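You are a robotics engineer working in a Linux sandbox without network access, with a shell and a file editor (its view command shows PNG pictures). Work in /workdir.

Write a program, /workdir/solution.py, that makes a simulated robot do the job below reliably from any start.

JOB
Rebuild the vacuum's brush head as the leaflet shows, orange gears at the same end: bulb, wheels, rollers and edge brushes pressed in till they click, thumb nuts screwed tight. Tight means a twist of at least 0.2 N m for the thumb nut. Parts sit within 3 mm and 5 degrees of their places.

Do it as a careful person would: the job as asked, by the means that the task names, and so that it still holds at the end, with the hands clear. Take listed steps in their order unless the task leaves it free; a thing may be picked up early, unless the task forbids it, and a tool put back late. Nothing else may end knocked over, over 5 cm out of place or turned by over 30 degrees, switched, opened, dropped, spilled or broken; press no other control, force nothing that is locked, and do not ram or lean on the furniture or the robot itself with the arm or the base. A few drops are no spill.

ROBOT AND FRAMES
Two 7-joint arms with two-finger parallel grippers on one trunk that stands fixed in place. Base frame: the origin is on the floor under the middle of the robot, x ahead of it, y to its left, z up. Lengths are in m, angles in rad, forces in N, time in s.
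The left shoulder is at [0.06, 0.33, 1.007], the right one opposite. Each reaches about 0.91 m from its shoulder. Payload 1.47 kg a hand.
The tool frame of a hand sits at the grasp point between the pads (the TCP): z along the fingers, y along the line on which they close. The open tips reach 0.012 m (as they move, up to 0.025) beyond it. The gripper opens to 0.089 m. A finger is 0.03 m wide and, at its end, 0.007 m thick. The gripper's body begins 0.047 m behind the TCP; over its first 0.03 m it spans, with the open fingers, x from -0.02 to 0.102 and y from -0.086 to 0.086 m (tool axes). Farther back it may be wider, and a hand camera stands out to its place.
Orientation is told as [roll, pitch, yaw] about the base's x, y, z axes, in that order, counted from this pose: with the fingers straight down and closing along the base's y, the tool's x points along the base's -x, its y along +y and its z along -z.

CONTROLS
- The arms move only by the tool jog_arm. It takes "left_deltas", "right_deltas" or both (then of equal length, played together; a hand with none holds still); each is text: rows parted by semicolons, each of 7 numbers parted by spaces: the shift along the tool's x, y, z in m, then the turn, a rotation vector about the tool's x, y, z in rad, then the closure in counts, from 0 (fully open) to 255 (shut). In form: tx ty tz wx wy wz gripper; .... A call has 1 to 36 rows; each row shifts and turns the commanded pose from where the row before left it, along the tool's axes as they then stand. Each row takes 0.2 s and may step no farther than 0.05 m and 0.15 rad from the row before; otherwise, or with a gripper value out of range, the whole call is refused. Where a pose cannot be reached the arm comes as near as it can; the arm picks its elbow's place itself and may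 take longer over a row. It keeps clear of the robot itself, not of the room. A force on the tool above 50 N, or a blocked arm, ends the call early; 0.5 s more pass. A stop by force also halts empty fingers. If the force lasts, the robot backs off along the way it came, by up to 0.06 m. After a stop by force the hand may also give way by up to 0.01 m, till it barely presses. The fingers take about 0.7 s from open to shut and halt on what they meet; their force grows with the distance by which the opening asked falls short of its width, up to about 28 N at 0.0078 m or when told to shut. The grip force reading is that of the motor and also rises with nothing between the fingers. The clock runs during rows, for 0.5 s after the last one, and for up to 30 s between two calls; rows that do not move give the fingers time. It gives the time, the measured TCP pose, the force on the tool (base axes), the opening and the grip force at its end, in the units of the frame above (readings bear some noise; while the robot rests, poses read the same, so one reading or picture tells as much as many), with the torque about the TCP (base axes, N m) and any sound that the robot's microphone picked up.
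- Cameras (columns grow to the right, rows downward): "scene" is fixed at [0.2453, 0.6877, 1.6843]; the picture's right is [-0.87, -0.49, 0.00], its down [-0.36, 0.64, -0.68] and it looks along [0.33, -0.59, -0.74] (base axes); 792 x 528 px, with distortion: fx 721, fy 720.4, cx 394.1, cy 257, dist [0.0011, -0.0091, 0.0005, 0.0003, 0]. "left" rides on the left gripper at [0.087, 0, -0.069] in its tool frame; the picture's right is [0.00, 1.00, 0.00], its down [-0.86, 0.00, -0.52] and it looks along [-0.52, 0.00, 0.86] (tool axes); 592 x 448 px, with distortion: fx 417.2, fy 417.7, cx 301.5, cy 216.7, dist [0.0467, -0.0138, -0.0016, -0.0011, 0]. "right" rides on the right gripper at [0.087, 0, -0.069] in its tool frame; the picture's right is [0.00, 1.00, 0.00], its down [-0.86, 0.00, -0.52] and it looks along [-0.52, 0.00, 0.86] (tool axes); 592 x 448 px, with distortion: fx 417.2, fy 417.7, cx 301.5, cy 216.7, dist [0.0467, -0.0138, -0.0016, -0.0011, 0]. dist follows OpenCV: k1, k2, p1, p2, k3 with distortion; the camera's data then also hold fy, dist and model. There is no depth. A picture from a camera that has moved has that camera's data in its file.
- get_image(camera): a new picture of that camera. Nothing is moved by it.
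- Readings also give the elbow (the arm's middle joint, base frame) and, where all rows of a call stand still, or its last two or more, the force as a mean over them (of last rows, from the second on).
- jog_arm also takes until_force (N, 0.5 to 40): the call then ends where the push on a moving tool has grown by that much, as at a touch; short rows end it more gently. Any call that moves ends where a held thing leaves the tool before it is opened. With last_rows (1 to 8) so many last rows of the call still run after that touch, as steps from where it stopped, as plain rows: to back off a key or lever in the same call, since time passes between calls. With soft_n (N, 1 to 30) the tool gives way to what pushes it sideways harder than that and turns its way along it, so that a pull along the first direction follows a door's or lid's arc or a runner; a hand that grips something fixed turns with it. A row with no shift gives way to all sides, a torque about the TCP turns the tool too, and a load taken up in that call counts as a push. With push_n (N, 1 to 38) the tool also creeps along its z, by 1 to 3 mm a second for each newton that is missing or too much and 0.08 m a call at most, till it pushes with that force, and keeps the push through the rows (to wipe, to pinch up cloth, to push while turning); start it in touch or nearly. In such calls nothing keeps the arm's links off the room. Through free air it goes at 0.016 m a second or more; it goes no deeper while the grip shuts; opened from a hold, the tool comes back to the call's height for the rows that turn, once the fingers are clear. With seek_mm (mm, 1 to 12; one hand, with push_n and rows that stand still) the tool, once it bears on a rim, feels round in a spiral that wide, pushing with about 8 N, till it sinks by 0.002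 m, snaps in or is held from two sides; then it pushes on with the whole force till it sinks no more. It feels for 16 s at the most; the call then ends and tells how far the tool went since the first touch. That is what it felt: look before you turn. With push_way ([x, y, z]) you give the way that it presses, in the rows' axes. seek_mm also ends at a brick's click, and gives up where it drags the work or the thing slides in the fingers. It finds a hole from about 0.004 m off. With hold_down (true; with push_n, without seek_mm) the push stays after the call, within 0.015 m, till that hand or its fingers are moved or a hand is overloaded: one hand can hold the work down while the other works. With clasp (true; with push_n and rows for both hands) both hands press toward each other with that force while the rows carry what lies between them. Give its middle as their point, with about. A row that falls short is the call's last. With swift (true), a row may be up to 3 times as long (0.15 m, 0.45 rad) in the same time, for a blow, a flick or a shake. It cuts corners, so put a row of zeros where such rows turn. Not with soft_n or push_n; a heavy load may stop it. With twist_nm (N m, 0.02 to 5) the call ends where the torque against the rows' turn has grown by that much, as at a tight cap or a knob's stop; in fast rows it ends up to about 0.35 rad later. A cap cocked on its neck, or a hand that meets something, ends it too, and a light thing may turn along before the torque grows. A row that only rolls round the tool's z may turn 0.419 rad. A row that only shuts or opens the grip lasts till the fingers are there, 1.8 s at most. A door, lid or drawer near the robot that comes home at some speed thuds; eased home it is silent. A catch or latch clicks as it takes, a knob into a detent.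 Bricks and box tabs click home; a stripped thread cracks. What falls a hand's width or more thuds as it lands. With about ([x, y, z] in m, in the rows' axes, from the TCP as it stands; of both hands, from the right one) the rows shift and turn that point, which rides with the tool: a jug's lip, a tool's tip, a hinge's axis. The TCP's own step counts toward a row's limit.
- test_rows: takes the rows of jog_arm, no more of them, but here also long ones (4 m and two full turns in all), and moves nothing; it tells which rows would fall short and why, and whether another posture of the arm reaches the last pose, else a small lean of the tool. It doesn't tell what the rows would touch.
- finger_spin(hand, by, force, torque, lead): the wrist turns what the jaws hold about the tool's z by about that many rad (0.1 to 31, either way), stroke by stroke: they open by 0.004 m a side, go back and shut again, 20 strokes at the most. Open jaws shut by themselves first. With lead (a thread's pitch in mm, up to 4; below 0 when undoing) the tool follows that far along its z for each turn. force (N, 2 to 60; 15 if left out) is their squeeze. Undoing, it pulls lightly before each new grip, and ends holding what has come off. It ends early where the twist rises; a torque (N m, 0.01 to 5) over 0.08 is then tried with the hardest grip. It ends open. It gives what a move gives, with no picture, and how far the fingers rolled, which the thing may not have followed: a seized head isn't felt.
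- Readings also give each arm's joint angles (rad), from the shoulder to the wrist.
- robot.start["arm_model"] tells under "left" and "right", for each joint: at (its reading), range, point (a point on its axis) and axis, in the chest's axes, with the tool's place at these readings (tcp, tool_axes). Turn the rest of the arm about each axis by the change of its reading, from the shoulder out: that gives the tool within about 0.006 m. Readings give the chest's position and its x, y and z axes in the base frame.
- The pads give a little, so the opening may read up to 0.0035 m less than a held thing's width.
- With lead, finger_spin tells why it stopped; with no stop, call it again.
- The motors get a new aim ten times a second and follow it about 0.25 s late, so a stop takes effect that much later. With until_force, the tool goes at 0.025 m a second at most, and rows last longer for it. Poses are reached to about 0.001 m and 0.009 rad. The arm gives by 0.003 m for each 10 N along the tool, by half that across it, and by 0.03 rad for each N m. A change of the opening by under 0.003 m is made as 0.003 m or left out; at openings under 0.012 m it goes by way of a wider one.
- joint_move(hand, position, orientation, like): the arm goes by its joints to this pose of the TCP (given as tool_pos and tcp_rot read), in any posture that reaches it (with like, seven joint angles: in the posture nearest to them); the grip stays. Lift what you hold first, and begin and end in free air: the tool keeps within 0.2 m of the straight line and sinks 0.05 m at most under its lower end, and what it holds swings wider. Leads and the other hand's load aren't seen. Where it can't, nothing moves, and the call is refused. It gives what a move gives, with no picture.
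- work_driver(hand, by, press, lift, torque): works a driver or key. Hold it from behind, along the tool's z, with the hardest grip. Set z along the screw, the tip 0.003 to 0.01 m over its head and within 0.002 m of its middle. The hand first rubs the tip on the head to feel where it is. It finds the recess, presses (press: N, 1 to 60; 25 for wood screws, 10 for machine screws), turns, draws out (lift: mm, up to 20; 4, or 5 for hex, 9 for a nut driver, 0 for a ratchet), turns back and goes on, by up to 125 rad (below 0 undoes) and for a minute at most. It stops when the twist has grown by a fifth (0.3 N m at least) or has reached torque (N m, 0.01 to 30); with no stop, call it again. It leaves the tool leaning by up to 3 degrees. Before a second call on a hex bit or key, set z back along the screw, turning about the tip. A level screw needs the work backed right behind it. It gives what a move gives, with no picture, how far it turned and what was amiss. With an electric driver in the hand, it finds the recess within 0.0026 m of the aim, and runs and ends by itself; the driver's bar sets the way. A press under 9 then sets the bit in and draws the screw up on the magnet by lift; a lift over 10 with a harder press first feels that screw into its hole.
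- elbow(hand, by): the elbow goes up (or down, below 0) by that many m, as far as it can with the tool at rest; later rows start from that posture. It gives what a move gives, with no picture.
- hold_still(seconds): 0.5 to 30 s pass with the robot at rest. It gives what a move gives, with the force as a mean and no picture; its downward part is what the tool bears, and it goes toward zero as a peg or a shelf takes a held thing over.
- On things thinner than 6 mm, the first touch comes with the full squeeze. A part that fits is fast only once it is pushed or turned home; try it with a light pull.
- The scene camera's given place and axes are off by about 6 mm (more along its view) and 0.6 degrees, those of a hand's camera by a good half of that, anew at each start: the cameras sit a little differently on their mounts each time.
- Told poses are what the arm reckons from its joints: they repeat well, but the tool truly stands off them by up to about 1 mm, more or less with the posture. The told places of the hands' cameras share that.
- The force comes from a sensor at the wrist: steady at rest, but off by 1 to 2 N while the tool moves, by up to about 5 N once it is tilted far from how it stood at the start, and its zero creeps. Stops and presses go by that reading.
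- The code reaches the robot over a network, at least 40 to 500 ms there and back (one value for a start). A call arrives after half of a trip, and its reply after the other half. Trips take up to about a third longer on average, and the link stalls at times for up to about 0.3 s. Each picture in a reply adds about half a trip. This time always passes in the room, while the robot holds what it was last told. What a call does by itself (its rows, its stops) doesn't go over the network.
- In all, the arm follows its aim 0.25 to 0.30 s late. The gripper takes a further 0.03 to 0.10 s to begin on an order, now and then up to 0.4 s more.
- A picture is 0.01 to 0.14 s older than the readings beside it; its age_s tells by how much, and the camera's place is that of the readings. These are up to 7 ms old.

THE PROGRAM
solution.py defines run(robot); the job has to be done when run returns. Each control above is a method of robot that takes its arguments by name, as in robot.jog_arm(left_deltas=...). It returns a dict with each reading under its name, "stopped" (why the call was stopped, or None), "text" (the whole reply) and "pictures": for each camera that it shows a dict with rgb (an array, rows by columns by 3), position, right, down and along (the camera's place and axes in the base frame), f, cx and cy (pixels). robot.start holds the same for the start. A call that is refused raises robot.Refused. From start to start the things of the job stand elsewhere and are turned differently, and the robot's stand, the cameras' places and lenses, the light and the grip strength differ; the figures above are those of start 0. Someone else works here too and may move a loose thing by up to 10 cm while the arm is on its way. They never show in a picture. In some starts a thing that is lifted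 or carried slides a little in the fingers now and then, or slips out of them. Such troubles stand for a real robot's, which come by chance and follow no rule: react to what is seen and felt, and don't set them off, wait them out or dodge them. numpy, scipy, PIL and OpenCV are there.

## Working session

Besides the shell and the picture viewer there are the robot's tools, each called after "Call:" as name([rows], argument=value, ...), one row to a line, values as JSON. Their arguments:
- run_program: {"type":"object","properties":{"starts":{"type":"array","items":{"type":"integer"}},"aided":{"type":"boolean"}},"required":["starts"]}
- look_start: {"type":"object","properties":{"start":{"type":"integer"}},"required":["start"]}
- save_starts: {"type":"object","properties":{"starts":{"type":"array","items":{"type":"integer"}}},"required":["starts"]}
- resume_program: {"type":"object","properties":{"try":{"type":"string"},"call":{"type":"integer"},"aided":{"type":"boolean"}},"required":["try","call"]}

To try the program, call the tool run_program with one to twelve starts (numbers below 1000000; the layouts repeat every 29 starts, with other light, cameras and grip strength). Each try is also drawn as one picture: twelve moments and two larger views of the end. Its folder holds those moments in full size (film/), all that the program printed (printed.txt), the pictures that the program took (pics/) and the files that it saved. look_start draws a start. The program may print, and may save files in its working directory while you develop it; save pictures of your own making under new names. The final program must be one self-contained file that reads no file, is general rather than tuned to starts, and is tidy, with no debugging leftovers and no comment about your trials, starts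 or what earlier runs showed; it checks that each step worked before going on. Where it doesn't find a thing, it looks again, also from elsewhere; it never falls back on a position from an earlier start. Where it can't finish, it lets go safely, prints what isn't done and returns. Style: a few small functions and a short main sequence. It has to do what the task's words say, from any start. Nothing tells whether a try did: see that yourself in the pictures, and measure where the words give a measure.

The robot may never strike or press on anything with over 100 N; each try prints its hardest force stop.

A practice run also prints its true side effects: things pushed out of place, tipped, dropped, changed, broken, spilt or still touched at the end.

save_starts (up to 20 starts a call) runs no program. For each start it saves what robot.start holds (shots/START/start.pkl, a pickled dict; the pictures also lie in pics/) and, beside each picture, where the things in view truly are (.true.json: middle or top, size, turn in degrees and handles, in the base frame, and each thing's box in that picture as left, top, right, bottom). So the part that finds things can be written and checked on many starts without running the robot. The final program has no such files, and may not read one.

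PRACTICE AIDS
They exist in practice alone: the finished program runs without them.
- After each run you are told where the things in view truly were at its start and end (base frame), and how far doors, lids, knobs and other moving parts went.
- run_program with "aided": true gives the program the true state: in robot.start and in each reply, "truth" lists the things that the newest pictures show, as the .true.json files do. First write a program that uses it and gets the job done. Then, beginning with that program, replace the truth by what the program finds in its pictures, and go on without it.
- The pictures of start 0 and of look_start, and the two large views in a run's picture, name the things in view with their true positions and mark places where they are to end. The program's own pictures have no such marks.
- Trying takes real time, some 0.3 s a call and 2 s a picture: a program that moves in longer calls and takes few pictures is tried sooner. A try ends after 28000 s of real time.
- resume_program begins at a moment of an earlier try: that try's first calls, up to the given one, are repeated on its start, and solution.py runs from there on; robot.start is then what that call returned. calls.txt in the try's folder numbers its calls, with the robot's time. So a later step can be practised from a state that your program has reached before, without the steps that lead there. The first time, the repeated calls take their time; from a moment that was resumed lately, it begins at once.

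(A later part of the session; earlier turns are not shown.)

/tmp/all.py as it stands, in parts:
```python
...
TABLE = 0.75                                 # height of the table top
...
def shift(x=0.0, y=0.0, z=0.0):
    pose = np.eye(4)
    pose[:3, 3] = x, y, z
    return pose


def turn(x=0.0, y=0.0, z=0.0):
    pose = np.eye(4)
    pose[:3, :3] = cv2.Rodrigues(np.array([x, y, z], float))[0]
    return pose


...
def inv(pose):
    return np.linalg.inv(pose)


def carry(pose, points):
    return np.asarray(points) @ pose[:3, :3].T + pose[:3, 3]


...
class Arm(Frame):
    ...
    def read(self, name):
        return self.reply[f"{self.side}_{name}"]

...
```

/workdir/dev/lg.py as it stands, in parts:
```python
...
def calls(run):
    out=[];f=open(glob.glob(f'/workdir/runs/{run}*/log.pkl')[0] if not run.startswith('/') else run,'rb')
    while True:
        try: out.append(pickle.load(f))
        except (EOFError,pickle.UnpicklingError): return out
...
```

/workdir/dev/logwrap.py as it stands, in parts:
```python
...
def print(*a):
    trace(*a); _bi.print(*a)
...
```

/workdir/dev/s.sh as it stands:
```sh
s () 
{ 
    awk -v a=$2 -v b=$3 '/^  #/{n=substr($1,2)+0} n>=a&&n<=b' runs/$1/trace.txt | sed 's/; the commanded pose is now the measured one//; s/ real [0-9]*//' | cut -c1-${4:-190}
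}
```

```bash
cd /workdir; source dev/s.sh; s 022_start292 420 530 170
```

```text
  #420 t1051 jog_a L  [637.4, 169.7, 110.7] [-0.2, 0.0, 179.0] F [0.0, 0.5, -0.5] T [-0.09, 0.0, -0.03] w0.0 f22 q3 2.08  
--- state 420 sole plate
    slide drive tray [630.0, 404.9, 0.1, -0.0, -0.1, -90.4]
    slide sole tray [676.4, -420.4, 0.8, -0.0, 0.0, -90.1]
  #421 t1054 jog_a L  [505.7, 197.3, 164.8] [0.2, 0.3, 178.5] F [0.7, 0.3, -0.3] T [-0.06, 0.11, -0.02] w60.1 f0 q3 1.60  
  #422 pic left 
    match shell span 0.012 -> 0.66 [568.4, 56.8, -0.1, 0.1, 0.0, -90.5]
  #423 t1057 jog_a L  [502.9, 196.2, 89.8] [0.2, 0.1, 179.3] F [0.5, 0.3, -0.5] T [-0.06, 0.08, -0.01] w17.5 f0 q3 1.84  
  #424 t1059 jog_a L {'until_force': 5} [502.6, 196.8, 54.5] [0.2, 0.1, 179.3] F [0.6, 0.4, -0.5] T [-0.07, 0.08, -0.01] w17.5 f0 q3 1.96  
  #425 t1060 jog_a L  [502.6, 196.7, 54.5] [0.1, 0.1, 179.3] F [0.3, 0.1, -0.3] T [-0.06, -0.31, -0.04] w2.6 f26 q3 1.96  
  #426 t1064 jog_a L  [497.7, 68.9, 54.8] [0.1, 0.1, -179.8] F [1.3, -1.8, 0.1] T [-0.07, 0.42, 0.04] w2.6 f26 q3 2.04  
  #427 t1066 jog_a L  [496.6, 68.6, 54.9] [0.1, 0.1, -179.8] F [0.4, 0.4, -0.4] T [-0.07, 0.05, -0.01] w18.2 f0 q3 2.04  
  #428 t1067 jog_a L  [497.2, 68.7, 164.2] [0.1, 0.1, -179.8] F [0.4, 0.4, -0.8] T [-0.05, 0.05, -0.02] w18.2 f0 q3 1.81  
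  #429 t1068 jog_a L  [497.4, 68.7, 164.4] [0.1, 0.1, -179.8] F [0.6, 0.3, -0.8] T [-0.05, 0.1, -0.02] w59.1 f0 q3 1.81  
  #430 pic left 
    match shell span 0.012 -> 0.65 [565.9, -69.7, 0.5, 0.0, 0.0, -89.8]
    slide shell [565.9, -69.7, 0.5, 0.0, 0.0, -89.8]
    next_move === sole plate right (1, 11.2, 1.5, (0, 3, 3)) grasp [0.0, 3.0, 29.4, 0.0, 0.0, 0.0] open [0.027 0.019] 
  #431 t1073 jog_a L  [420.8, 419.9, 231.7] [0.1, 0.0, -179.9] F [0.4, 0.2, -0.2] T [-0.03, 0.05, -0.03] w59.1 f0 q3 0.76  
  #432 t1074 joint L  [419.9, 420.1, 229.6] [0.2, 0.1, 179.8] F [0.2, 0.3, -0.4] T [-0.05, 0.01, -0.02] w59.1 f0   
  #433 t1078 jog_a R  [737.6, -419.8, 117.4] [0.1, 0.2, -90.0] F [0.1, -0.9, -0.5] T [0.16, 0.0, -0.01] w60.1 f0   
  #434 pic right 
    match sole tray span 0.012 -> 0.67 [677.3, -419.3, -0.3, 0.0, -0.2, -90.3]
    match sole plate span 0.015 -> 0.58 [-0.3, 57.2, 13.0, 0.6, -0.1, 0.6]
    locate sole plate local [-0.3, 57.2, 13.0, 0.6, -0.1, 0.6] true [0.5, 0.3, 8.2] yaw -90.0 tilt 0
  #435 t1083 jog_a R  [737.1, -418.0, 77.6] [0.8, -0.3, -89.6] F [0.4, -0.9, -0.2] T [0.13, 0.04, -0.01] w26.7 f0   
  #436 t1085 jog_a R {'until_force': 5} [736.7, -418.2, 42.4] [0.7, -0.3, -89.6] F [0.7, -1.1, 0.2] T [0.16, 0.08, -0.01] w26.7 f0   
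  #437 t1086 jog_a R  [736.8, -418.2, 42.6] [0.7, -0.3, -89.6] F [-0.1, -0.9, 0.9] T [0.12, 0.14, -0.03] w10.9 f28   
  #438 t1088 jog_a R  [736.9, -418.2, 64.9] [0.7, -0.2, -89.6] F [0.0, -0.6, -0.1] T [0.1, -0.03, -0.02] w0.0 f23  row 5 (right hand): the held thing left the tool; the c
Mishap: the sole plate slipped out of the fingers.
  #439 t1088 jog_a R  [737.0, -418.1, 64.8] [0.7, -0.2, -89.6] F [-0.1, -0.5, 0.1] T [0.08, -0.03, -0.01] w7.9 f0   
  #440 t1090 jog_a R  [737.3, -418.1, 94.5] [0.7, -0.2, -89.6] F [0.3, -0.6, -0.7] T [0.1, 0.02, -0.01] w7.9 f0   
  #441 t1091 jog_a R  [736.5, -417.5, 144.7] [0.7, -0.2, -89.6] F [0.8, -0.7, -0.1] T [0.1, 0.1, -0.02] w7.9 f0   
  #442 t1095 jog_a R  [755.7, -421.7, 243.6] [0.0, 5.8, 172.5] F [0.0, -0.5, -0.1] T [0.09, -0.03, 0.01] w88.8 f0   
  #443 pic right 
  #444 t1098 jog_a R  [720.2, -458.4, 238.7] [-5.3, 1.5, 97.8] F [0.1, -0.6, -0.2] T [0.09, -0.01, -0.01] w88.8 f0   
  #445 pic right 
  #446 t1103 jog_a R  [730.4, -378.8, 240.2] [5.8, 1.6, -112.8] F [0.0, -0.6, 0.2] T [0.1, -0.02, 0.0] w88.8 f0   
  #447 pic right 
    rummage sole plate 3 views span 0.120 -> 0.55 [734.2, -419.1, 762.4, -0.0, -0.2, -90.0]
  #448 t1136 jog_a R  [743.1, -419.8, 247.7] [0.2, 11.4, 172.5] F [0.0, -0.8, 0.0] T [0.12, -0.03, 0.01] w88.8 f0   
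  #449 pic right 
  #450 t1139 jog_a R  [719.1, -470.0, 241.0] [-5.7, 1.7, 98.1] F [0.3, -0.9, -0.5] T [0.14, 0.01, 0.02] w88.8 f0   
  #451 pic right 
  #452 t1144 jog_a R  [733.1, -366.2, 242.0] [5.8, 1.5, -112.6] F [0.2, -1.0, 0.0] T [0.17, 0.01, 0.01] w88.8 f0   
  #453 pic right 
    rummage sole plate 3 views span 0.012 -> 0.57 [734.3, -419.4, 763.0, 0.1, -0.4, -90.0]
    hunt sole plate on sole tray [-0.2, 57.0, 13.2, 0.2, -0.1, 0.3] true [-0.3, 0.4, 8.0] yaw -90.0 tilt 0
    slide drive tray [630.0, 404.9, 0.1, -0.0, -0.1, -90.4]
    slide sole tray [677.3, -419.3, -0.3, 0.0, -0.2, -90.3]
    slide shell [565.9, -69.7, 0.5, 0.0, 0.0, -89.8]
    next_move === sole plate right (1, 11.2, 1.5, (0, 3, 3)) grasp [0.0, 3.0, 29.4, 0.0, 0.0, 0.0] open [0.027 0.019] 
  #454 t1176 jog_a R  [736.7, -419.0, 117.1] [0.2, -0.1, -90.0] F [0.1, -0.9, -0.1] T [0.14, -0.02, 0.01] w59.7 f0   
  #455 pic right 
    match sole tray span 0.012 -> 0.65 [677.4, -419.3, -0.0, 0.0, -0.1, -90.2]
    confirm sole plate True 0.73 seat 389.3
    locate sole plate local [-0.2, 57.0, 13.2, 0.2, -0.1, 0.3] true [-0.4, 0.3, 7.8] yaw -90.0 tilt 0
  #456 t1180 jog_a R  [736.9, -419.4, 78.0] [0.2, -0.1, -90.0] F [0.1, -0.9, -0.1] T [0.14, -0.02, 0.0] w26.7 f0   
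  #457 t1182 jog_a R {'until_force': 5} [736.8, -419.2, 42.6] [0.2, -0.1, -90.0] F [0.1, -0.5, -0.1] T [0.07, -0.01, 0.0] w26.7 f0   
  #458 t1183 jog_a R  [736.7, -419.2, 42.4] [0.2, -0.1, -89.9] F [-0.1, -0.6, 0.0] T [0.1, -0.03, 0.03] w10.9 f28   
  #459 t1184 jog_a R  [737.4, -419.1, 67.8] [0.3, -0.1, -90.0] F [0.1, -0.9, -0.3] T [0.14, -0.01, -0.01] w0.0 f23  row 5 (right hand): the held thing left the tool; the 
Mishap: the sole plate slipped out of the fingers.
  #460 t1185 jog_a R  [737.4, -419.2, 67.8] [0.3, -0.1, -90.0] F [0.3, -0.8, -0.2] T [0.13, 0.01, 0.0] w7.9 f0   
  #461 t1187 jog_a R  [736.9, -419.3, 98.0] [0.3, -0.1, -90.0] F [0.5, -0.5, -0.1] T [0.09, 0.05, -0.01] w7.9 f0   
  #462 t1188 jog_a R  [736.9, -418.5, 144.7] [0.3, -0.1, -90.0] F [0.6, -1.1, 0.0] T [0.18, 0.06, 0.0] w7.9 f0   
  #463 t1192 jog_a R  [756.4, -421.2, 243.0] [0.1, 5.6, 172.3] F [0.3, -0.6, -0.2] T [0.11, 0.0, 0.0] w88.8 f0   
  #464 pic right 
  #465 t1195 jog_a R  [720.4, -458.9, 239.8] [-5.8, 1.5, 98.1] F [0.6, -0.5, -0.1] T [0.07, 0.05, 0.0] w88.8 f0   
  #466 pic right 
  #467 t1200 jog_a R  [730.7, -378.5, 240.8] [5.5, 1.7, -112.8] F [0.1, -1.0, 0.0] T [0.15, -0.01, 0.0] w88.8 f0   
  #468 pic right 
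    rummage sole plate 3 views span 0.120 -> 0.52 [735.4, -419.1, 762.5, -0.1, -0.1, -90.7]
  #469 t1233 jog_a R  [743.8, -420.4, 247.1] [-0.2, 11.3, 172.4] F [0.4, -0.6, -0.5] T [0.1, 0.03, 0.0] w88.8 f0   
  #470 pic right 
  #471 t1236 jog_a R  [720.2, -471.0, 241.4] [-5.6, 1.5, 98.0] F [0.7, -1.2, 0.5] T [0.18, 0.09, 0.02] w88.8 f0   
  #472 pic right 
  #473 t1241 jog_a R  [733.9, -366.1, 241.6] [5.8, 1.5, -113.0] F [0.3, -0.8, -0.2] T [0.13, 0.01, 0.0] w88.8 f0   
  #474 pic right 
    rummage sole plate 3 views span 0.012 -> 0.56 [735.0, -419.1, 762.3, 0.0, 0.0, -90.7]
    hunt sole plate on sole tray [-0.5, 57.5, 12.3, -0.1, 0.1, -0.5] true [0.0, 0.1, 8.7] yaw -90.0 tilt 0
    slide drive tray [630.0, 404.9, 0.1, -0.0, -0.1, -90.4]
    slide sole tray [677.4, -419.3, -0.0, 0.0, -0.1, -90.2]
    slide shell [565.9, -69.7, 0.5, 0.0, 0.0, -89.8]
    next_move === sole plate right (1, 11.2, 1.5, (0, 3, 3)) grasp [0.0, 3.0, 29.4, 0.0, 0.0, 0.0] open [0.027 0.019] 
  #475 t1273 jog_a R  [737.6, -418.9, 116.5] [-0.2, 0.1, -90.9] F [0.8, -0.8, -0.3] T [0.13, 0.1, -0.01] w60.1 f0   
  #476 pic right 
    match sole tray span 0.012 -> 0.61 [677.2, -419.5, 0.0, -0.1, -0.0, -90.2]
    confirm sole plate True 0.73 seat 389.5
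    locate sole plate local [-0.4, 57.7, 13.2, 0.4, 0.1, -0.5] true [0.1, 0.3, 7.8] yaw -90.0 tilt 0
  #477 t1278 jog_a R  [737.8, -419.3, 80.0] [0.5, -0.3, -90.9] F [1.0, -0.5, 0.4] T [0.08, 0.12, 0.0] w26.7 f0   
  #478 t1280 jog_a R {'until_force': 5} [737.9, -419.1, 40.7] [0.4, 0.2, -90.4] F [0.6, -0.6, 1.1] T [0.1, 0.07, 0.0] w26.7 f0   
  #479 t1282 jog_a R  [737.0, -419.1, 41.1] [0.4, 0.2, -90.4] F [0.6, -1.1, 0.6] T [0.17, -0.1, 0.04] w10.9 f28   
  #480 t1283 jog_a R  [736.1, -419.4, 64.5] [0.2, 0.2, -90.4] F [0.8, -0.9, -1.9] T [0.15, 0.08, -0.01] w10.9 f28   
  #481 t1287 jog_a R  [569.2, -70.7, 148.3] [-0.1, 0.0, -89.6] F [0.9, -0.9, -1.8] T [0.14, 0.08, 0.0] w10.9 f27   
  #482 pic right 
    held sole plate true [-0.1, 1.0, 0.6] yaw -90.0 tilt 0
    match shell span 0.012 -> 0.48 [565.9, -69.5, 0.2, 0.0, -0.0, -90.3]
  #483 t1292 jog_a R {'until_force': 6} [568.5, -69.5, 94.4] [-0.1, 0.1, -90.0] F [0.4, -0.9, -1.9] T [0.15, 0.03, 0.0] w10.9 f28   
  #484 pic right 
    held sole plate true [0.6, -0.2, 1.5] yaw -90.0 tilt 0
  #485 t1294 jog_a R {'until_force': 6} [567.9, -69.2, 90.0] [0.1, 0.1, -90.2] F [1.8, 0.1, -1.4] T [0.12, -0.06, 0.11] w10.9 f28   
  #486 t1296 jog_a R {'until_force': 4} [567.7, -69.2, 80.0] [0.1, 0.1, -90.3] F [1.7, -1.1, -0.6] T [0.22, 0.14, 0.05] w10.9 f28  row 8 (right hand): FORCE; the commande
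    lower sole plate HIGH 8.0
  #487 t1302 jog_a R {'push_n': 4} [567.2, -69.4, 79.8] [0.0, 0.1, -90.4] F [0.3, -0.1, 1.3] T [-0.14, 0.07, -0.06] w10.9 f28   
  #488 t1303 jog_a R {'push_n': 2, 'soft_n': 1} [567.5, -69.2, 79.9] [0.1, 0.1, -90.4] F [0.1, -0.9, 0.4] T [0.39, -0.01, 0.04] w10.9 f28   
    rub sole plate 0.002 RUBBED 7.9
  #489 t1305 jog_a R {'until_force': 4} [567.7, -68.9, 79.7] [0.1, 0.1, -90.3] F [0.6, -0.4, 0.2] T [0.0, -0.03, -0.02] w10.9 f28  row 3 (right hand): FORCE; the commande
    lower sole plate HIGH 7.7
  #490 t1311 jog_a R {'push_n': 4} [567.2, -69.4, 79.6] [0.0, -0.1, -90.6] F [0.4, -1.1, 0.7] T [0.07, 0.15, 0.02] w10.9 f28   
  #491 t1312 jog_a R {'push_n': 2, 'soft_n': 1} [566.9, -69.1, 80.0] [0.0, -0.1, -90.6] F [0.3, -0.5, -1.6] T [0.09, 0.02, -0.01] w10.9 f28   
    rub sole plate 0.003 RUBBED 8.0
  #492 t1313 jog_a R {'until_force': 4} [567.4, -69.1, 80.0] [0.0, -0.1, -90.6] F [0.9, -0.8, -1.6] T [0.13, 0.1, -0.01] w10.9 f28  row 3 (right hand): FORCE; the command
    lower sole plate HIGH 8.0
  #493 t1320 jog_a R {'push_n': 4} [566.8, -70.3, 79.6] [-0.2, -0.2, -90.6] F [-1.6, -2.1, 2.2] T [0.16, 0.09, -0.04] w10.9 f28   
  #494 t1321 jog_a R {'push_n': 2, 'soft_n': 1} [566.3, -69.5, 80.2] [-0.1, -0.4, -90.4] F [0.3, -0.7, -0.6] T [0.26, 0.05, 0.04] w10.9 f28   
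    rub sole plate 0.004 RUBBED 8.2
  #495 t1322 jog_a R {'until_force': 4} [566.5, -69.2, 79.6] [-0.1, -0.2, -90.5] F [0.4, -0.8, 0.1] T [0.38, 0.04, -0.02] w10.9 f28  row 3 (right hand): FORCE; the comman
    lower sole plate HIGH 7.6
  #496 t1324 jog_a R  [566.3, -69.4, 109.5] [-0.1, -0.6, -90.5] F [0.3, -1.0, -1.6] T [0.18, 0.02, -0.01] w10.9 f28   
    gauge sole plate slid [-0.3, 0.0, -1.5]
  #497 t1325 jog_a R  [568.4, -69.5, 147.1] [0.0, -0.1, -90.4] F [1.0, -0.9, -1.6] T [0.16, 0.12, 0.0] w10.9 f28   
  #498 pic right 
    held sole plate true [-0.4, -0.2, 1.8] yaw -90.0 tilt 0
    match shell span 0.012 -> 0.43 [562.8, -69.9, -1.7, 0.1, -0.0, -90.9]
  #499 t1330 jog_a R {'until_force': 6} [566.2, -70.0, 91.7] [0.2, -0.2, -90.7] F [0.3, -1.0, -1.6] T [0.16, 0.01, 0.0] w10.9 f28   
  #500 pic right 
    held sole plate true [-0.3, 0.4, 1.2] yaw -91.0 tilt 0
  #501 t1332 jog_a R {'until_force': 6} [565.3, -70.0, 88.1] [0.3, -0.1, -91.2] F [0.6, -1.2, -1.5] T [0.2, 0.06, 0.0] w10.9 f28   
  #502 t1334 jog_a R {'until_force': 4} [565.2, -70.1, 79.4] [0.2, -0.2, -91.1] F [0.9, -0.8, -1.3] T [0.13, 0.1, 0.02] w10.9 f28  row 8 (right hand): FORCE; the commande
    lower sole plate HIGH 9.0
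  #503 t1340 jog_a R {'push_n': 4} [565.0, -70.4, 79.2] [0.1, -0.2, -91.2] F [0.7, -0.5, 0.7] T [0.13, 0.15, 0.01] w10.9 f28   
  #504 t1342 jog_a R {'push_n': 2, 'soft_n': 1} [564.9, -70.6, 79.3] [0.0, -0.2, -91.2] F [0.7, -0.3, 0.2] T [-0.17, 0.02, -0.02] w10.9 f28   
    rub sole plate 0.002 RUBBED 8.9
  #505 t1343 jog_a R {'until_force': 4} [565.0, -70.3, 79.2] [0.0, -0.2, -91.2] F [0.6, -0.6, -0.1] T [0.14, 0.12, 0.0] w10.9 f28  row 3 (right hand): FORCE; the commande
    lower sole plate HIGH 8.8
  #506 t1349 jog_a R {'push_n': 4} [564.7, -70.6, 79.1] [0.0, 0.2, -91.1] F [0.8, -1.9, 0.9] T [0.21, 0.02, -0.04] w10.9 f28   
  #507 t1350 jog_a R {'push_n': 2, 'soft_n': 1} [564.5, -70.1, 79.4] [0.0, 0.2, -91.1] F [0.5, -0.9, 0.0] T [0.14, 0.09, -0.03] w10.9 f28   
    rub sole plate 0.003 RUBBED 9.0
  #508 t1351 jog_a R {'until_force': 4} [564.8, -70.1, 79.4] [0.1, 0.2, -91.1] F [-0.1, -1.3, 0.9] T [0.21, 0.09, 0.03] w10.9 f28  row 3 (right hand): FORCE; the commande
    lower sole plate HIGH 9.0
  #509 t1358 jog_a R {'push_n': 4} [564.3, -70.9, 79.0] [-0.2, 0.4, -91.1] F [-2.0, -1.5, 1.2] T [0.2, 0.01, 0.01] w10.9 f28   
  #510 t1359 jog_a R {'push_n': 2, 'soft_n': 1} [564.0, -70.6, 79.2] [-0.2, 0.5, -90.6] F [0.7, -1.3, -0.1] T [-0.06, 0.04, -0.03] w10.9 f28   
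    rub sole plate 0.004 RUBBED 8.8
  #511 t1360 jog_a R {'until_force': 4} [564.4, -70.0, 79.2] [-0.2, 0.5, -90.6] F [1.1, -0.8, -0.1] T [0.16, 0.13, -0.02] w10.9 f28  row 3 (right hand): FORCE; the comman
    lower sole plate HIGH 8.8
  #512 t1362 jog_a R  [564.2, -71.0, 109.1] [-0.2, 1.0, -90.6] F [0.5, -0.9, -2.0] T [0.16, 0.03, -0.01] w10.9 f28   
Mishap: the sole plate would not go into its seat.
  #513 t1364 jog_a R  [564.7, -71.6, 138.9] [-0.2, 1.0, -90.6] F [0.6, -1.2, -1.5] T [0.2, 0.06, -0.01] w10.9 f28   
  #514 t1364 jog_a R  [565.3, -72.1, 144.7] [-0.3, 1.0, -90.6] F [0.5, -0.8, -1.5] T [0.13, 0.04, -0.01] w10.9 f28   
    slide drive tray [630.0, 404.9, 0.1, -0.0, -0.1, -90.4]
    slide sole tray [677.2, -419.5, 0.0, -0.1, -0.0, -90.2]
    slide shell [562.1, -70.5, -1.5, 0.1, -0.0, -91.1]
  #515 t1366 jog_a R  [565.3, -70.4, 145.6] [0.4, 0.6, -91.1] F [0.7, -0.9, -1.6] T [0.14, 0.07, -0.01] w10.9 f28   
  #516 pic right 
    held sole plate true [-0.5, -0.6, 2.3] yaw -91.0 tilt 1
    match shell span 0.012 -> 0.44 [561.0, -69.8, 0.1, 0.0, -0.0, -91.9]
  #517 t1371 jog_a R {'until_force': 6} [564.0, -69.9, 94.2] [0.0, 0.0, -92.1] F [0.5, -1.2, -1.3] T [0.2, 0.05, 0.0] w10.9 f28   
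  #518 pic right 
    held sole plate true [0.0, 0.1, 1.7] yaw -92.0 tilt 1
  #519 t1372 jog_a R {'until_force': 6} [563.3, -69.6, 90.6] [0.1, 0.0, -91.9] F [0.6, -0.5, -0.8] T [0.19, -0.01, 0.04] w10.9 f28   
  #520 t1374 jog_a R {'until_force': 4} [563.4, -69.7, 79.4] [0.0, 0.2, -91.9] F [0.8, -0.8, -0.2] T [0.27, 0.14, -0.03] w10.9 f28  row 8 (right hand): FORCE; the command
    lower sole plate HIGH 7.4
  #521 t1380 jog_a R {'push_n': 4} [562.7, -70.5, 78.8] [0.0, 0.2, -92.0] F [-1.8, -2.1, 2.5] T [0.12, 0.06, 0.08] w10.9 f28   
  #522 t1382 jog_a R {'push_n': 2, 'soft_n': 1} [562.6, -69.9, 79.0] [0.1, 0.2, -92.1] F [0.8, -0.6, -0.3] T [0.19, 0.21, -0.02] w10.9 f28   
    rub sole plate 0.002 RUBBED 7.0
  #523 t1383 jog_a R {'until_force': 4} [562.6, -70.4, 79.0] [0.1, 0.2, -92.1] F [0.3, -1.0, 0.4] T [0.14, 0.12, 0.0] w10.9 f28  row 3 (right hand): FORCE; the commanded 
    lower sole plate HIGH 7.0
  #524 t1389 jog_a R {'push_n': 4} [562.4, -70.3, 78.9] [0.1, 0.0, -92.1] F [0.6, -1.4, 1.1] T [0.14, 0.04, -0.02] w10.9 f28   
  #525 t1390 jog_a R {'push_n': 2, 'soft_n': 1} [562.7, -69.7, 79.0] [0.2, 0.0, -92.0] F [-0.2, -0.8, -0.1] T [0.25, 0.02, 0.01] w10.9 f28   
    rub sole plate 0.003 RUBBED 7.0
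  #526 t1392 jog_a R {'until_force': 4} [562.7, -69.8, 78.9] [0.2, 0.1, -92.0] F [0.4, -0.8, 0.7] T [0.25, 0.14, 0.03] w10.9 f28  row 3 (right hand): FORCE; the commanded
    lower sole plate HIGH 6.9
  #527 t1398 jog_a R {'push_n': 4} [562.0, -71.5, 78.7] [0.1, 0.1, -92.2] F [-2.1, -2.2, 2.2] T [0.17, 0.03, -0.23] w10.9 f28   
  #528 t1399 jog_a R {'push_n': 2, 'soft_n': 1} [561.6, -70.3, 78.8] [0.1, 0.1, -91.8] F [0.6, -0.8, -0.2] T [-0.02, 0.13, -0.03] w10.9 f28   
    rub sole plate 0.004 RUBBED 6.8
  #529 t1400 jog_a R {'until_force': 4} [561.5, -70.3, 78.8] [0.2, 0.1, -91.8] F [0.3, -1.1, 0.6] T [0.11, 0.11, -0.04] w10.9 f27  row 3 (right hand): FORCE; the commande
    lower sole plate HIGH 6.8
  #530 t1402 jog_a R  [562.4, -70.0, 108.9] [0.2, 0.1, -91.8] F [0.5, -1.1, -1.4] T [0.17, 0.04, -0.01] w10.9 f28   
    gauge sole plate slid [-0.3, 0.0, -1.5]
```

```bash
cd /workdir; source dev/s.sh; s 022_start292 256 420 150 | grep -vE "jog_a.*\] w[0-9.]+ f[0-9]+ +(q3 [0-9.]+)? *$" | cut -c1-170 | grep -v "pic " | head -120
```

```text
    match shell span 0.012 -> 0.64 [575.3, 55.4, -0.6, -0.0, -0.0, -91.4]
    seatfit brush roll 3 views 0.73 out 1.3 [-0.7, 0.6, 0.2]
    seatfit brush roll 3 views 0.73 out 1.3 [-0.7, 0.6, 0.2]
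    inspect brush roll true [-0.5, 1.7, 0.3] yaw -91.0 tilt 11
--- state 256 rear wheel
    slide drive tray [630.3, 363.0, -0.6, -0.1, -0.1, -90.7]
    slide sole tray [676.4, -385.1, 0.4, -0.1, 0.0, -90.1]
    slide shell [575.5, 55.5, -0.2, 0.1, -0.0, -91.4]
    next_move === rear wheel left (0, 13.6, 8, (0, 0, 0)) grasp [0.0, 0.0, 32.9, -0.0, -0.0, -90.0] open [0.03 0.03] 
    match drive tray span 0.012 -> 0.52 [630.3, 362.9, -0.3, 0.1, -0.0, -90.4]
    confirm rear wheel True 0.60 seat 372.7
    locate rear wheel local [77.6, -124.9, 28.9, 0.0, -0.0, 0.2] true [0.1, -0.1, 0.5] yaw -90.0 tilt 11
  #263 t596 jog_a L  [603.3, 31.8, 148.8] [0.1, 0.0, 47.6] F [0.4, 0.0, -0.3] T [0.0, 0.06, -0.01] w0.0 f22 q3 0.48 row 19 (left hand): the held thing
Mishap: the left arm was stopped on its way: stopped in row 19 (left hand): the held thing left the tool.
    rummage rear wheel 3 views span 0.120 -> 0.71 [577.7, 79.5, 766.8, -109.6, -27.5, -113.3]
    rummage rear wheel 3 views span 0.012 -> 0.68 [577.5, 78.7, 766.9, 47.8, 77.0, -47.9]
    hunt rear wheel on shell [-23.2, 1.5, 17.1, -94.9, -43.2, -99.9] true [-0.5, 0.3, 0.1] yaw -102.0 tilt 90
    slide drive tray [630.3, 362.9, -0.3, 0.1, -0.0, -90.4]
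    slide sole tray [676.4, -385.1, 0.4, -0.1, 0.0, -90.1]
    slide shell [575.5, 55.5, -0.2, 0.1, -0.0, -91.4]
    next_move === NO PLAN
  #278 t665 jog_a L {'until_force': 3} [577.5, 78.9, 53.6] [0.0, 0.1, -90.1] F [0.0, 0.0, 0.0] T [0.0, -0.01, 0.0] w0.0 f22  row 1 (left hand): FORCE;
Mishap: no hand can grip the rear wheel where it lies.
    rummage rear wheel 3 views span 0.120 -> 0.65 [578.4, 101.2, 767.2, 53.7, -57.8, 76.9]
    rummage rear wheel 3 views span 0.012 -> 0.65 [577.8, 101.0, 767.5, 59.9, -51.8, 83.4]
    hunt rear wheel on shell [-45.6, 1.1, 17.7, -100.1, -8.7, -140.6] true [0.2, 1.0, -0.5] yaw 87.0 tilt 87
    slide drive tray [630.3, 362.9, -0.3, 0.1, -0.0, -90.4]
    slide sole tray [676.4, -385.1, 0.4, -0.1, 0.0, -90.1]
    slide shell [575.5, 55.5, -0.2, 0.1, -0.0, -91.4]
    next_move === rear wheel left (1, 44.8, -4, (0, 0, 0)) grasp [18.7, -3.3, 0.6, 65.8, 65.8, 55.2] open [0.05  0.061] SPARE [526.3, -155.1, 13.5, 0.
    match shell span 0.012 -> 0.53 [574.4, 55.8, -0.1, -0.1, 0.0, -91.4]
    confirm rear wheel True 0.71 seat 174.9
    locate rear wheel local [-45.6, 2.4, 17.6, -100.1, -8.8, -140.4] true [0.1, 0.7, -0.4] yaw 87.0 tilt 87
  #305 t765 jog_a L {'until_force': 4} [530.5, -155.5, 32.7] [0.6, 8.7, -0.3] F [0.5, 0.1, 0.6] T [0.02, 0.09, -0.01] w45.2 f27 q3 0.56 row 3 (left ha
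    lower rear wheel HIGH 0.0
    rummage rear wheel 3 views span 0.120 -> 0.85 [526.9, -155.0, 762.9, -5.3, -72.8, -7.9]
    rummage rear wheel 3 views span 0.012 -> 0.78 [526.8, -155.1, 763.0, -30.4, -69.4, -25.7]
    hunt rear wheel on table [526.8, -155.1, 13.0, -98.7, 18.2, 134.5] true [0.2, 0.1, 0.0] yaw 0.0 tilt 73
    match drive tray span 0.012 -> 0.51 [630.6, 362.4, -0.3, 0.0, -0.1, -90.5]
    match drive tray span 0.012 -> 0.49 [630.1, 404.8, 0.1, -0.0, -0.0, -90.4]
    slide drive tray [630.1, 404.8, 0.1, -0.0, -0.0, -90.4]
    match sole tray span 0.012 -> 0.60 [674.6, -384.2, 0.6, -0.1, -0.0, -90.3]
    match sole tray span 0.012 -> 0.65 [676.4, -420.4, 0.8, -0.0, 0.0, -90.1]
    slide sole tray [676.4, -420.4, 0.8, -0.0, 0.0, -90.1]
    slide shell [574.4, 55.8, -0.1, -0.1, 0.0, -91.4]
    rummage rear wheel 3 views span 0.120 -> 0.85 [527.0, -154.8, 762.9, -105.9, -1.2, 143.1]
    rummage rear wheel 3 views span 0.012 -> 0.79 [526.6, -155.1, 763.0, -98.3, -41.3, -74.5]
    hunt rear wheel on table [526.6, -155.1, 13.0, 2.8, -72.8, -1.3] true [0.4, 0.1, 0.0] yaw 0.0 tilt 73
    next_move === rear wheel left (1, 44.8, -4, (0, 0, 0)) grasp [9.5, -0.0, 16.5, 46.6, -0.0, 173.9] open [0.061 0.061] SPARE [526.3, -150.4, 22.4, 0
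  #356 t914 joint R  [420.4, -419.8, 230.3] [0.1, 0.0, -179.7] F [0.2, -0.9, -0.3] T [0.15, 0.01, -0.01] w88.8 f0   
    confirm rear wheel True 0.74 seat 150.0
    locate rear wheel local [527.0, -156.5, 13.1, 3.8, -72.8, 0.1] true [0.0, 1.5, -0.1] yaw 0.0 tilt 73
  #366 t936 jog_a L {'until_force': 4} [518.0, -160.0, 42.3] [-0.3, -30.0, 45.1] F [0.6, 0.3, 0.5] T [-0.08, 0.1, 0.01] w45.5 f28 q3 2.64 row 3 (left 
    lower rear wheel HIGH 2.7
    slide drive tray [630.1, 404.8, 0.1, -0.0, -0.0, -90.4]
    slide sole tray [676.4, -420.4, 0.8, -0.0, 0.0, -90.1]
    slide shell [574.4, 55.8, -0.1, -0.1, 0.0, -91.4]
    next_move === rear wheel left (0, 13.6, 8, (0, 0, 0)) grasp [0.0, 0.0, 32.9, -0.0, -0.0, -90.0] open [0.03 0.03] 
    match rear wheel span 0.015 -> 0.62 [523.6, -149.7, 22.4, 0.0, -0.1, 40.4]
    locate rear wheel local [523.6, -149.7, 22.4, 0.1, 0.0, -139.6] true [0.4, -1.3, 0.6] yaw -137.0 tilt 11
    held rear wheel true [-3.6, 0.4, 0.3] yaw 89.0 tilt 11
    match shell span 0.012 -> 0.60 [574.2, 56.0, 1.1, 0.0, -0.0, -90.7]
    held rear wheel true [-2.8, 0.2, 0.6] yaw 89.0 tilt 11
  #380 t965 jog_a L {'until_force': 4} [639.5, -59.5, 75.4] [-0.1, 0.0, -0.8] F [0.9, 0.6, 0.2] T [-0.09, 0.03, -0.01] w13.9 f28 q3 2.68 row 19 (left 
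    lower rear wheel HIGH -1.2
    match shell span 0.012 -> 0.57 [571.6, 55.8, 1.0, -0.0, -0.1, -90.9]
    seatfit rear wheel 3 views 0.57 out 1.0 [-0.7, -0.5, 0.4]
    seatfit rear wheel 3 views 0.57 out 1.1 [-0.7, -0.6, 0.6]
    inspect rear wheel true [-1.2, 1.0, -1.4] yaw 89.0 tilt 11
  #390 t992 jog_a L {'until_force': 4} [637.5, -60.0, 91.2] [0.2, -0.3, -0.8] F [0.4, 0.5, 0.6] T [-0.07, 0.04, 0.0] w0.0 f22 q3 2.69 row 7 (left hand
  #392 t995 jog_a L {'push_n': 24, 'soft_n': 1} [638.2, -60.7, 91.4] [-0.4, -0.6, -1.2] F [-1.5, 0.9, 24.2] T [-0.02, 0.16, 0.06] w0.0 f22 q3 2.68  [(
--- state 394 rear wheel
    slide drive tray [630.1, 404.8, 0.1, -0.0, -0.0, -90.4]
    slide sole tray [676.4, -420.4, 0.8, -0.0, 0.0, -90.1]
    slide shell [572.3, 56.0, 1.5, 0.0, -0.2, -91.0]
    next_move === rear wheel left (0, 13.6, 8, (0, 0, 0)) grasp [0.0, 0.0, 32.9, -0.0, -0.0, -90.0] open [0.03 0.03] 
    match drive tray span 0.012 -> 0.51 [630.0, 404.9, 0.1, -0.0, -0.1, -90.4]
    confirm rear wheel True 0.64 seat 270.9
    locate rear wheel local [2.0, -124.7, 28.9, 0.0, 0.0, -0.1] true [-0.3, 0.1, 0.1] yaw -90.0 tilt 11
    held rear wheel true [-0.8, -0.4, -0.1] yaw -91.0 tilt 11
    match shell span 0.012 -> 0.66 [569.6, 57.6, 0.5, 0.0, -0.0, -91.1]
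    held rear wheel true [-0.9, 0.8, -1.1] yaw -91.0 tilt 11
  #406 t1024 jog_a L {'until_force': 4} [637.7, 170.6, 76.0] [-0.2, 0.1, 178.7] F [0.2, 0.5, -0.2] T [-0.09, 0.01, -0.01] w13.9 f28 q3 2.15 row 19 (le
    lower rear wheel HIGH 0.2
    match shell span 0.012 -> 0.53 [570.3, 57.1, 0.8, 0.1, -0.1, -91.2]
    seatfit rear wheel 3 views 0.61 out 0.4 [0.2, 0.1, 0.3]
    seatfit rear wheel 3 views 0.61 out 0.4 [0.2, 0.1, 0.3]
    inspect rear wheel true [-1.5, 0.0, -1.3] yaw -91.0 tilt 11
  #416 t1045 jog_a L {'until_force': 4} [640.3, 170.9, 90.8] [-0.2, 0.1, 179.1] F [0.6, 0.7, -0.1] T [-0.1, 0.08, -0.01] w0.0 f22 q3 2.12 row 7 (left 
  #418 t1048 jog_a L {'push_n': 24, 'soft_n': 1} [640.3, 171.0, 90.7] [0.0, 0.5, 178.8] F [-0.6, -0.4, 23.4] T [-0.05, 0.21, 0.09] w0.0 f22 q3 2.11  [
--- state 420 sole plate
    slide drive tray [630.0, 404.9, 0.1, -0.0, -0.1, -90.4]
    slide sole tray [676.4, -420.4, 0.8, -0.0, 0.0, -90.1]
```

```bash
cd /workdir; python3 dev/lg.py 2 1.5 022_start292:422,430,482,484 && ls runs/022_start292 runs/022_start292/film | head -50
```

```text
runs/022_start292:
calls.txt
film
film.png
log.pkl
pics
printed.txt
snaps.pkl
solution.py
state112.pkl
state132.pkl
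state152.pkl
state193.pkl
state213.pkl
state236.pkl
state256.pkl
state33.pkl
state394.pkl
state420.pkl
state86.pkl
trace.txt

runs/022_start292/film:
00_0s.png
01_42s.png
02_132s.png
03_180s.png
04_251s.png
05_360s.png
06_505s.png
07_703s.png
08_990s.png
09_1176s.png
10_1380s.png
11_1604s.png
```

View /workdir/view/a.png

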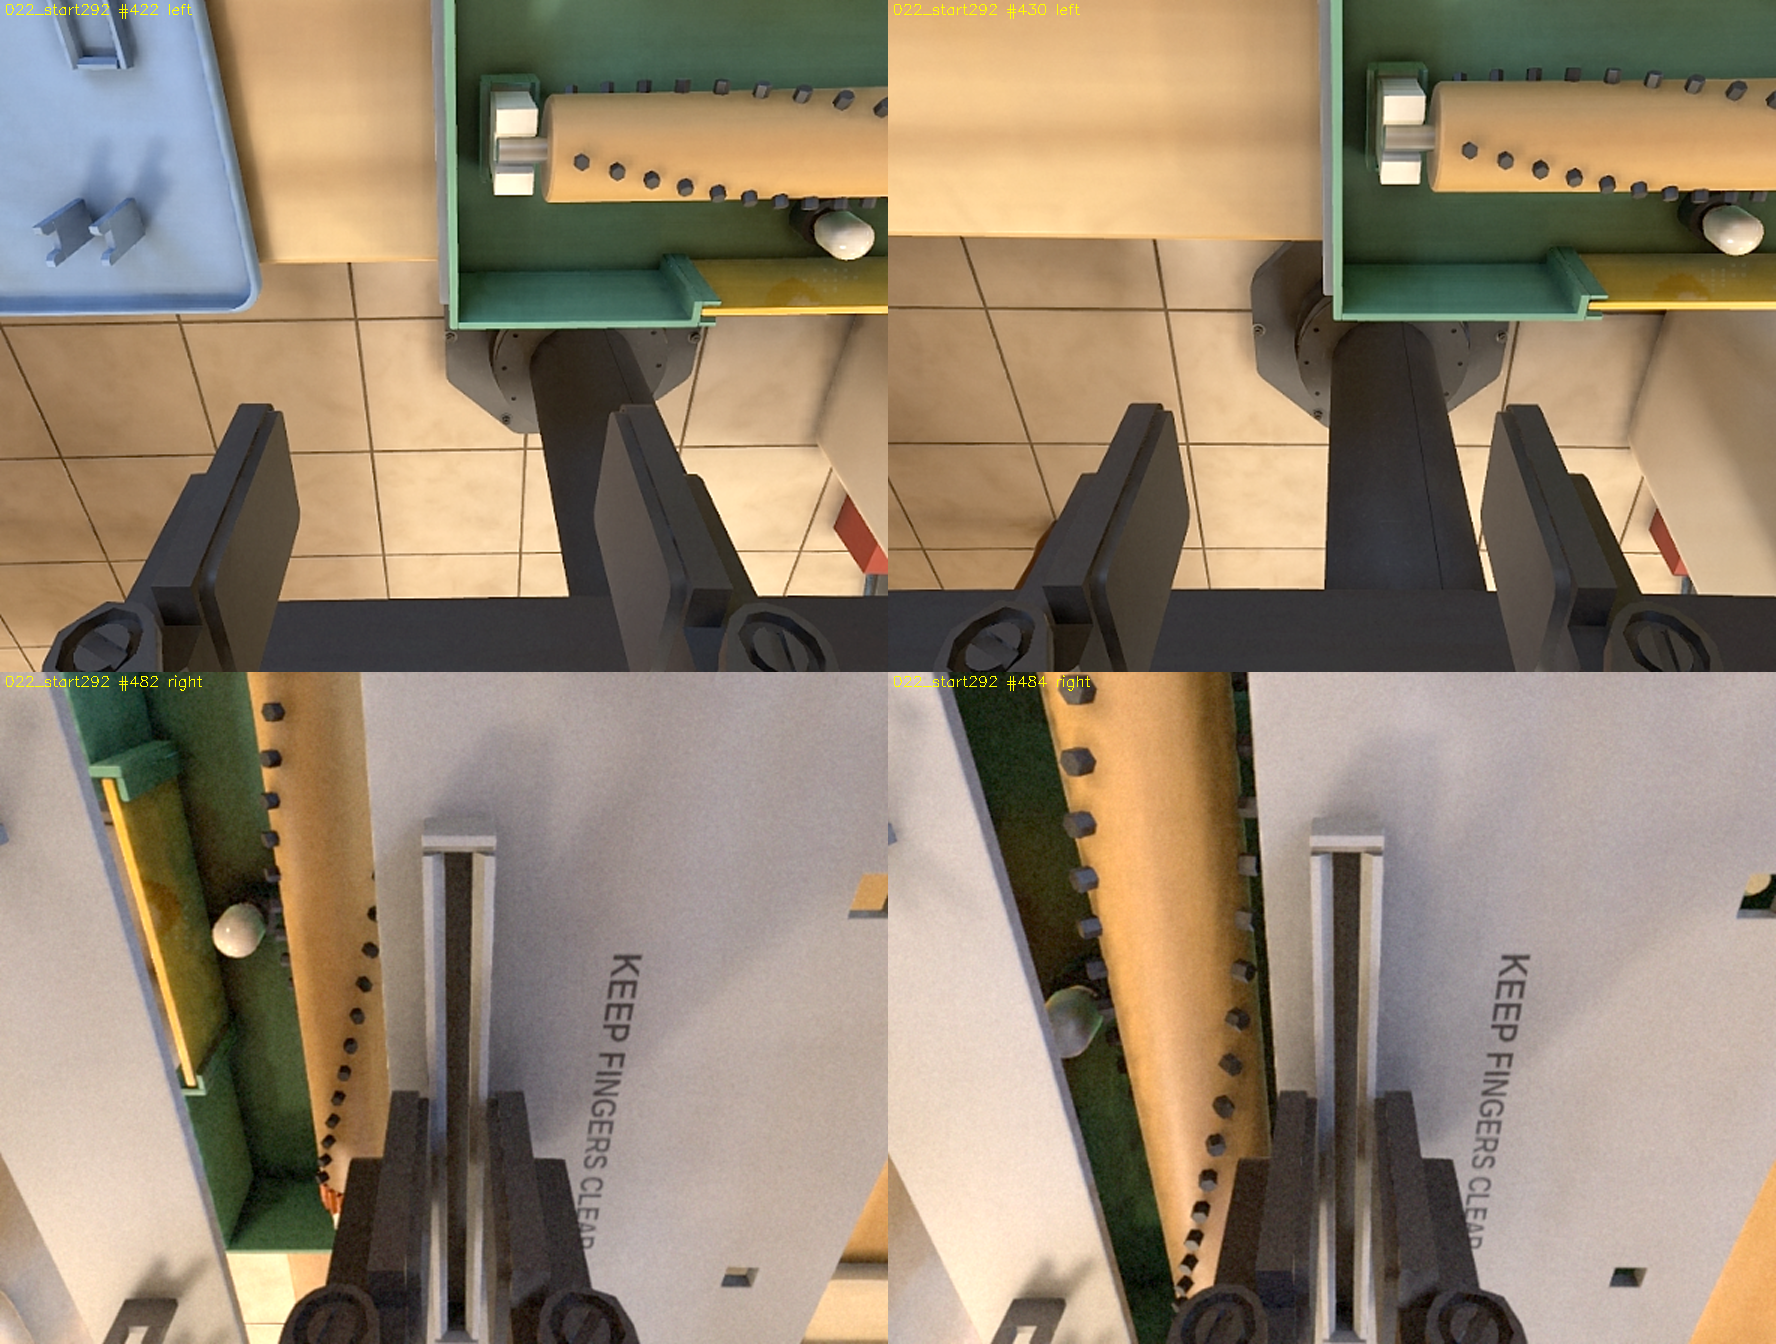

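```bash
cd /workdir; cat > /tmp/tt.py <<'E'
exec(open('/workdir/dev/off.py').read())
C=calls(f'/workdir/runs/{sys.argv[1]}/log.pkl');upto=int(sys.argv[2]);L={}
for n,c in enumerate(C[:upto+1]):
    T=(c[2].get('truth') or []) if c[0]=='get_image' else []
    sh=[t for t in T if 'shell' in t['name'] or 'housing' in t['name']]
    for t in T:
        if sh:
            S=shift(*sh[0]['centre'][:2],TABLE)@turn(z=np.radians(sh[0]['yaw']))
            L[t['name']]=(n,np.round(carry(inv(S),t['centre'])*1e3,1).tolist(),t['yaw']-sh[0]['yaw'],t['tilt'])
for k,v in L.items(): print(k,v)
E
python3 /tmp/tt.py 022_start292 484; echo; python3 /tmp/tt.py 022_start295 320
```

```text
brush head shell (484, [0.0, 0.0, 30.0], 0.0, 0)
brush roll (484, [-1.0, -33.0, 39.0], 0.0, 146)
brush motor (484, [61.0, 28.0, 26.0], 0.0, 15)
idler gear (484, [102.0, 0.0, 28.0], 180.0, 11)
circuit board (484, [-51.0, 29.0, 23.0], 0.0, 0)
headlamp lens (484, [0.0, -89.0, 24.0], 180.0, 0)
sole plate (484, [1.0, 0.0, 68.0], 0.0, 0)
squeegee strip (484, [351.0, 39.0, 14.0], 0.0, 0)
bearing block (484, [119.0, -33.0, 24.0], 1.0, 0)
headlamp bulb (484, [0.0, -69.0, 20.0], -40.0, 0)
rear wheel (484, [114.0, 67.0, 43.0], 180.0, 11)
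front roller (484, [246.0, 31.0, 16.0], 0.0, 11)
edge brush (484, [257.0, -19.0, 13.0], 90.0, 0)
thumb nut (484, [321.0, -30.0, 10.0], 112.0, 0)

brush head shell (320, [0.0, 0.0, 30.0], 0.0, 0)
brush roll (320, [0.0, -32.0, 39.0], 0.0, 11)
brush motor (320, [60.0, 27.0, 26.0], 0.0, 14)
idler gear (320, [103.0, 0.0, 28.0], 180.0, 11)
circuit board (320, [-50.0, 30.0, 23.0], 1.0, 0)
headlamp lens (320, [0.0, -89.0, 24.0], 180.0, 0)
sole plate (320, [0.0, 1.0, 53.0], 1.0, 0)
squeegee strip (320, [348.0, 41.0, 14.0], 0.0, 0)
bearing block (320, [119.0, -32.0, 24.0], 0.0, 0)
headlamp bulb (320, [0.0, -69.0, 20.0], -39.0, 0)
rear wheel (320, [114.0, 68.0, 43.0], 181.0, 11)
front roller (320, [243.0, 34.0, 16.0], 0.0, 11)
edge brush (320, [268.0, -7.0, 10.0], 191.0, 90)
thumb nut (320, [318.0, -11.0, 10.0], 0.0, 0)
```

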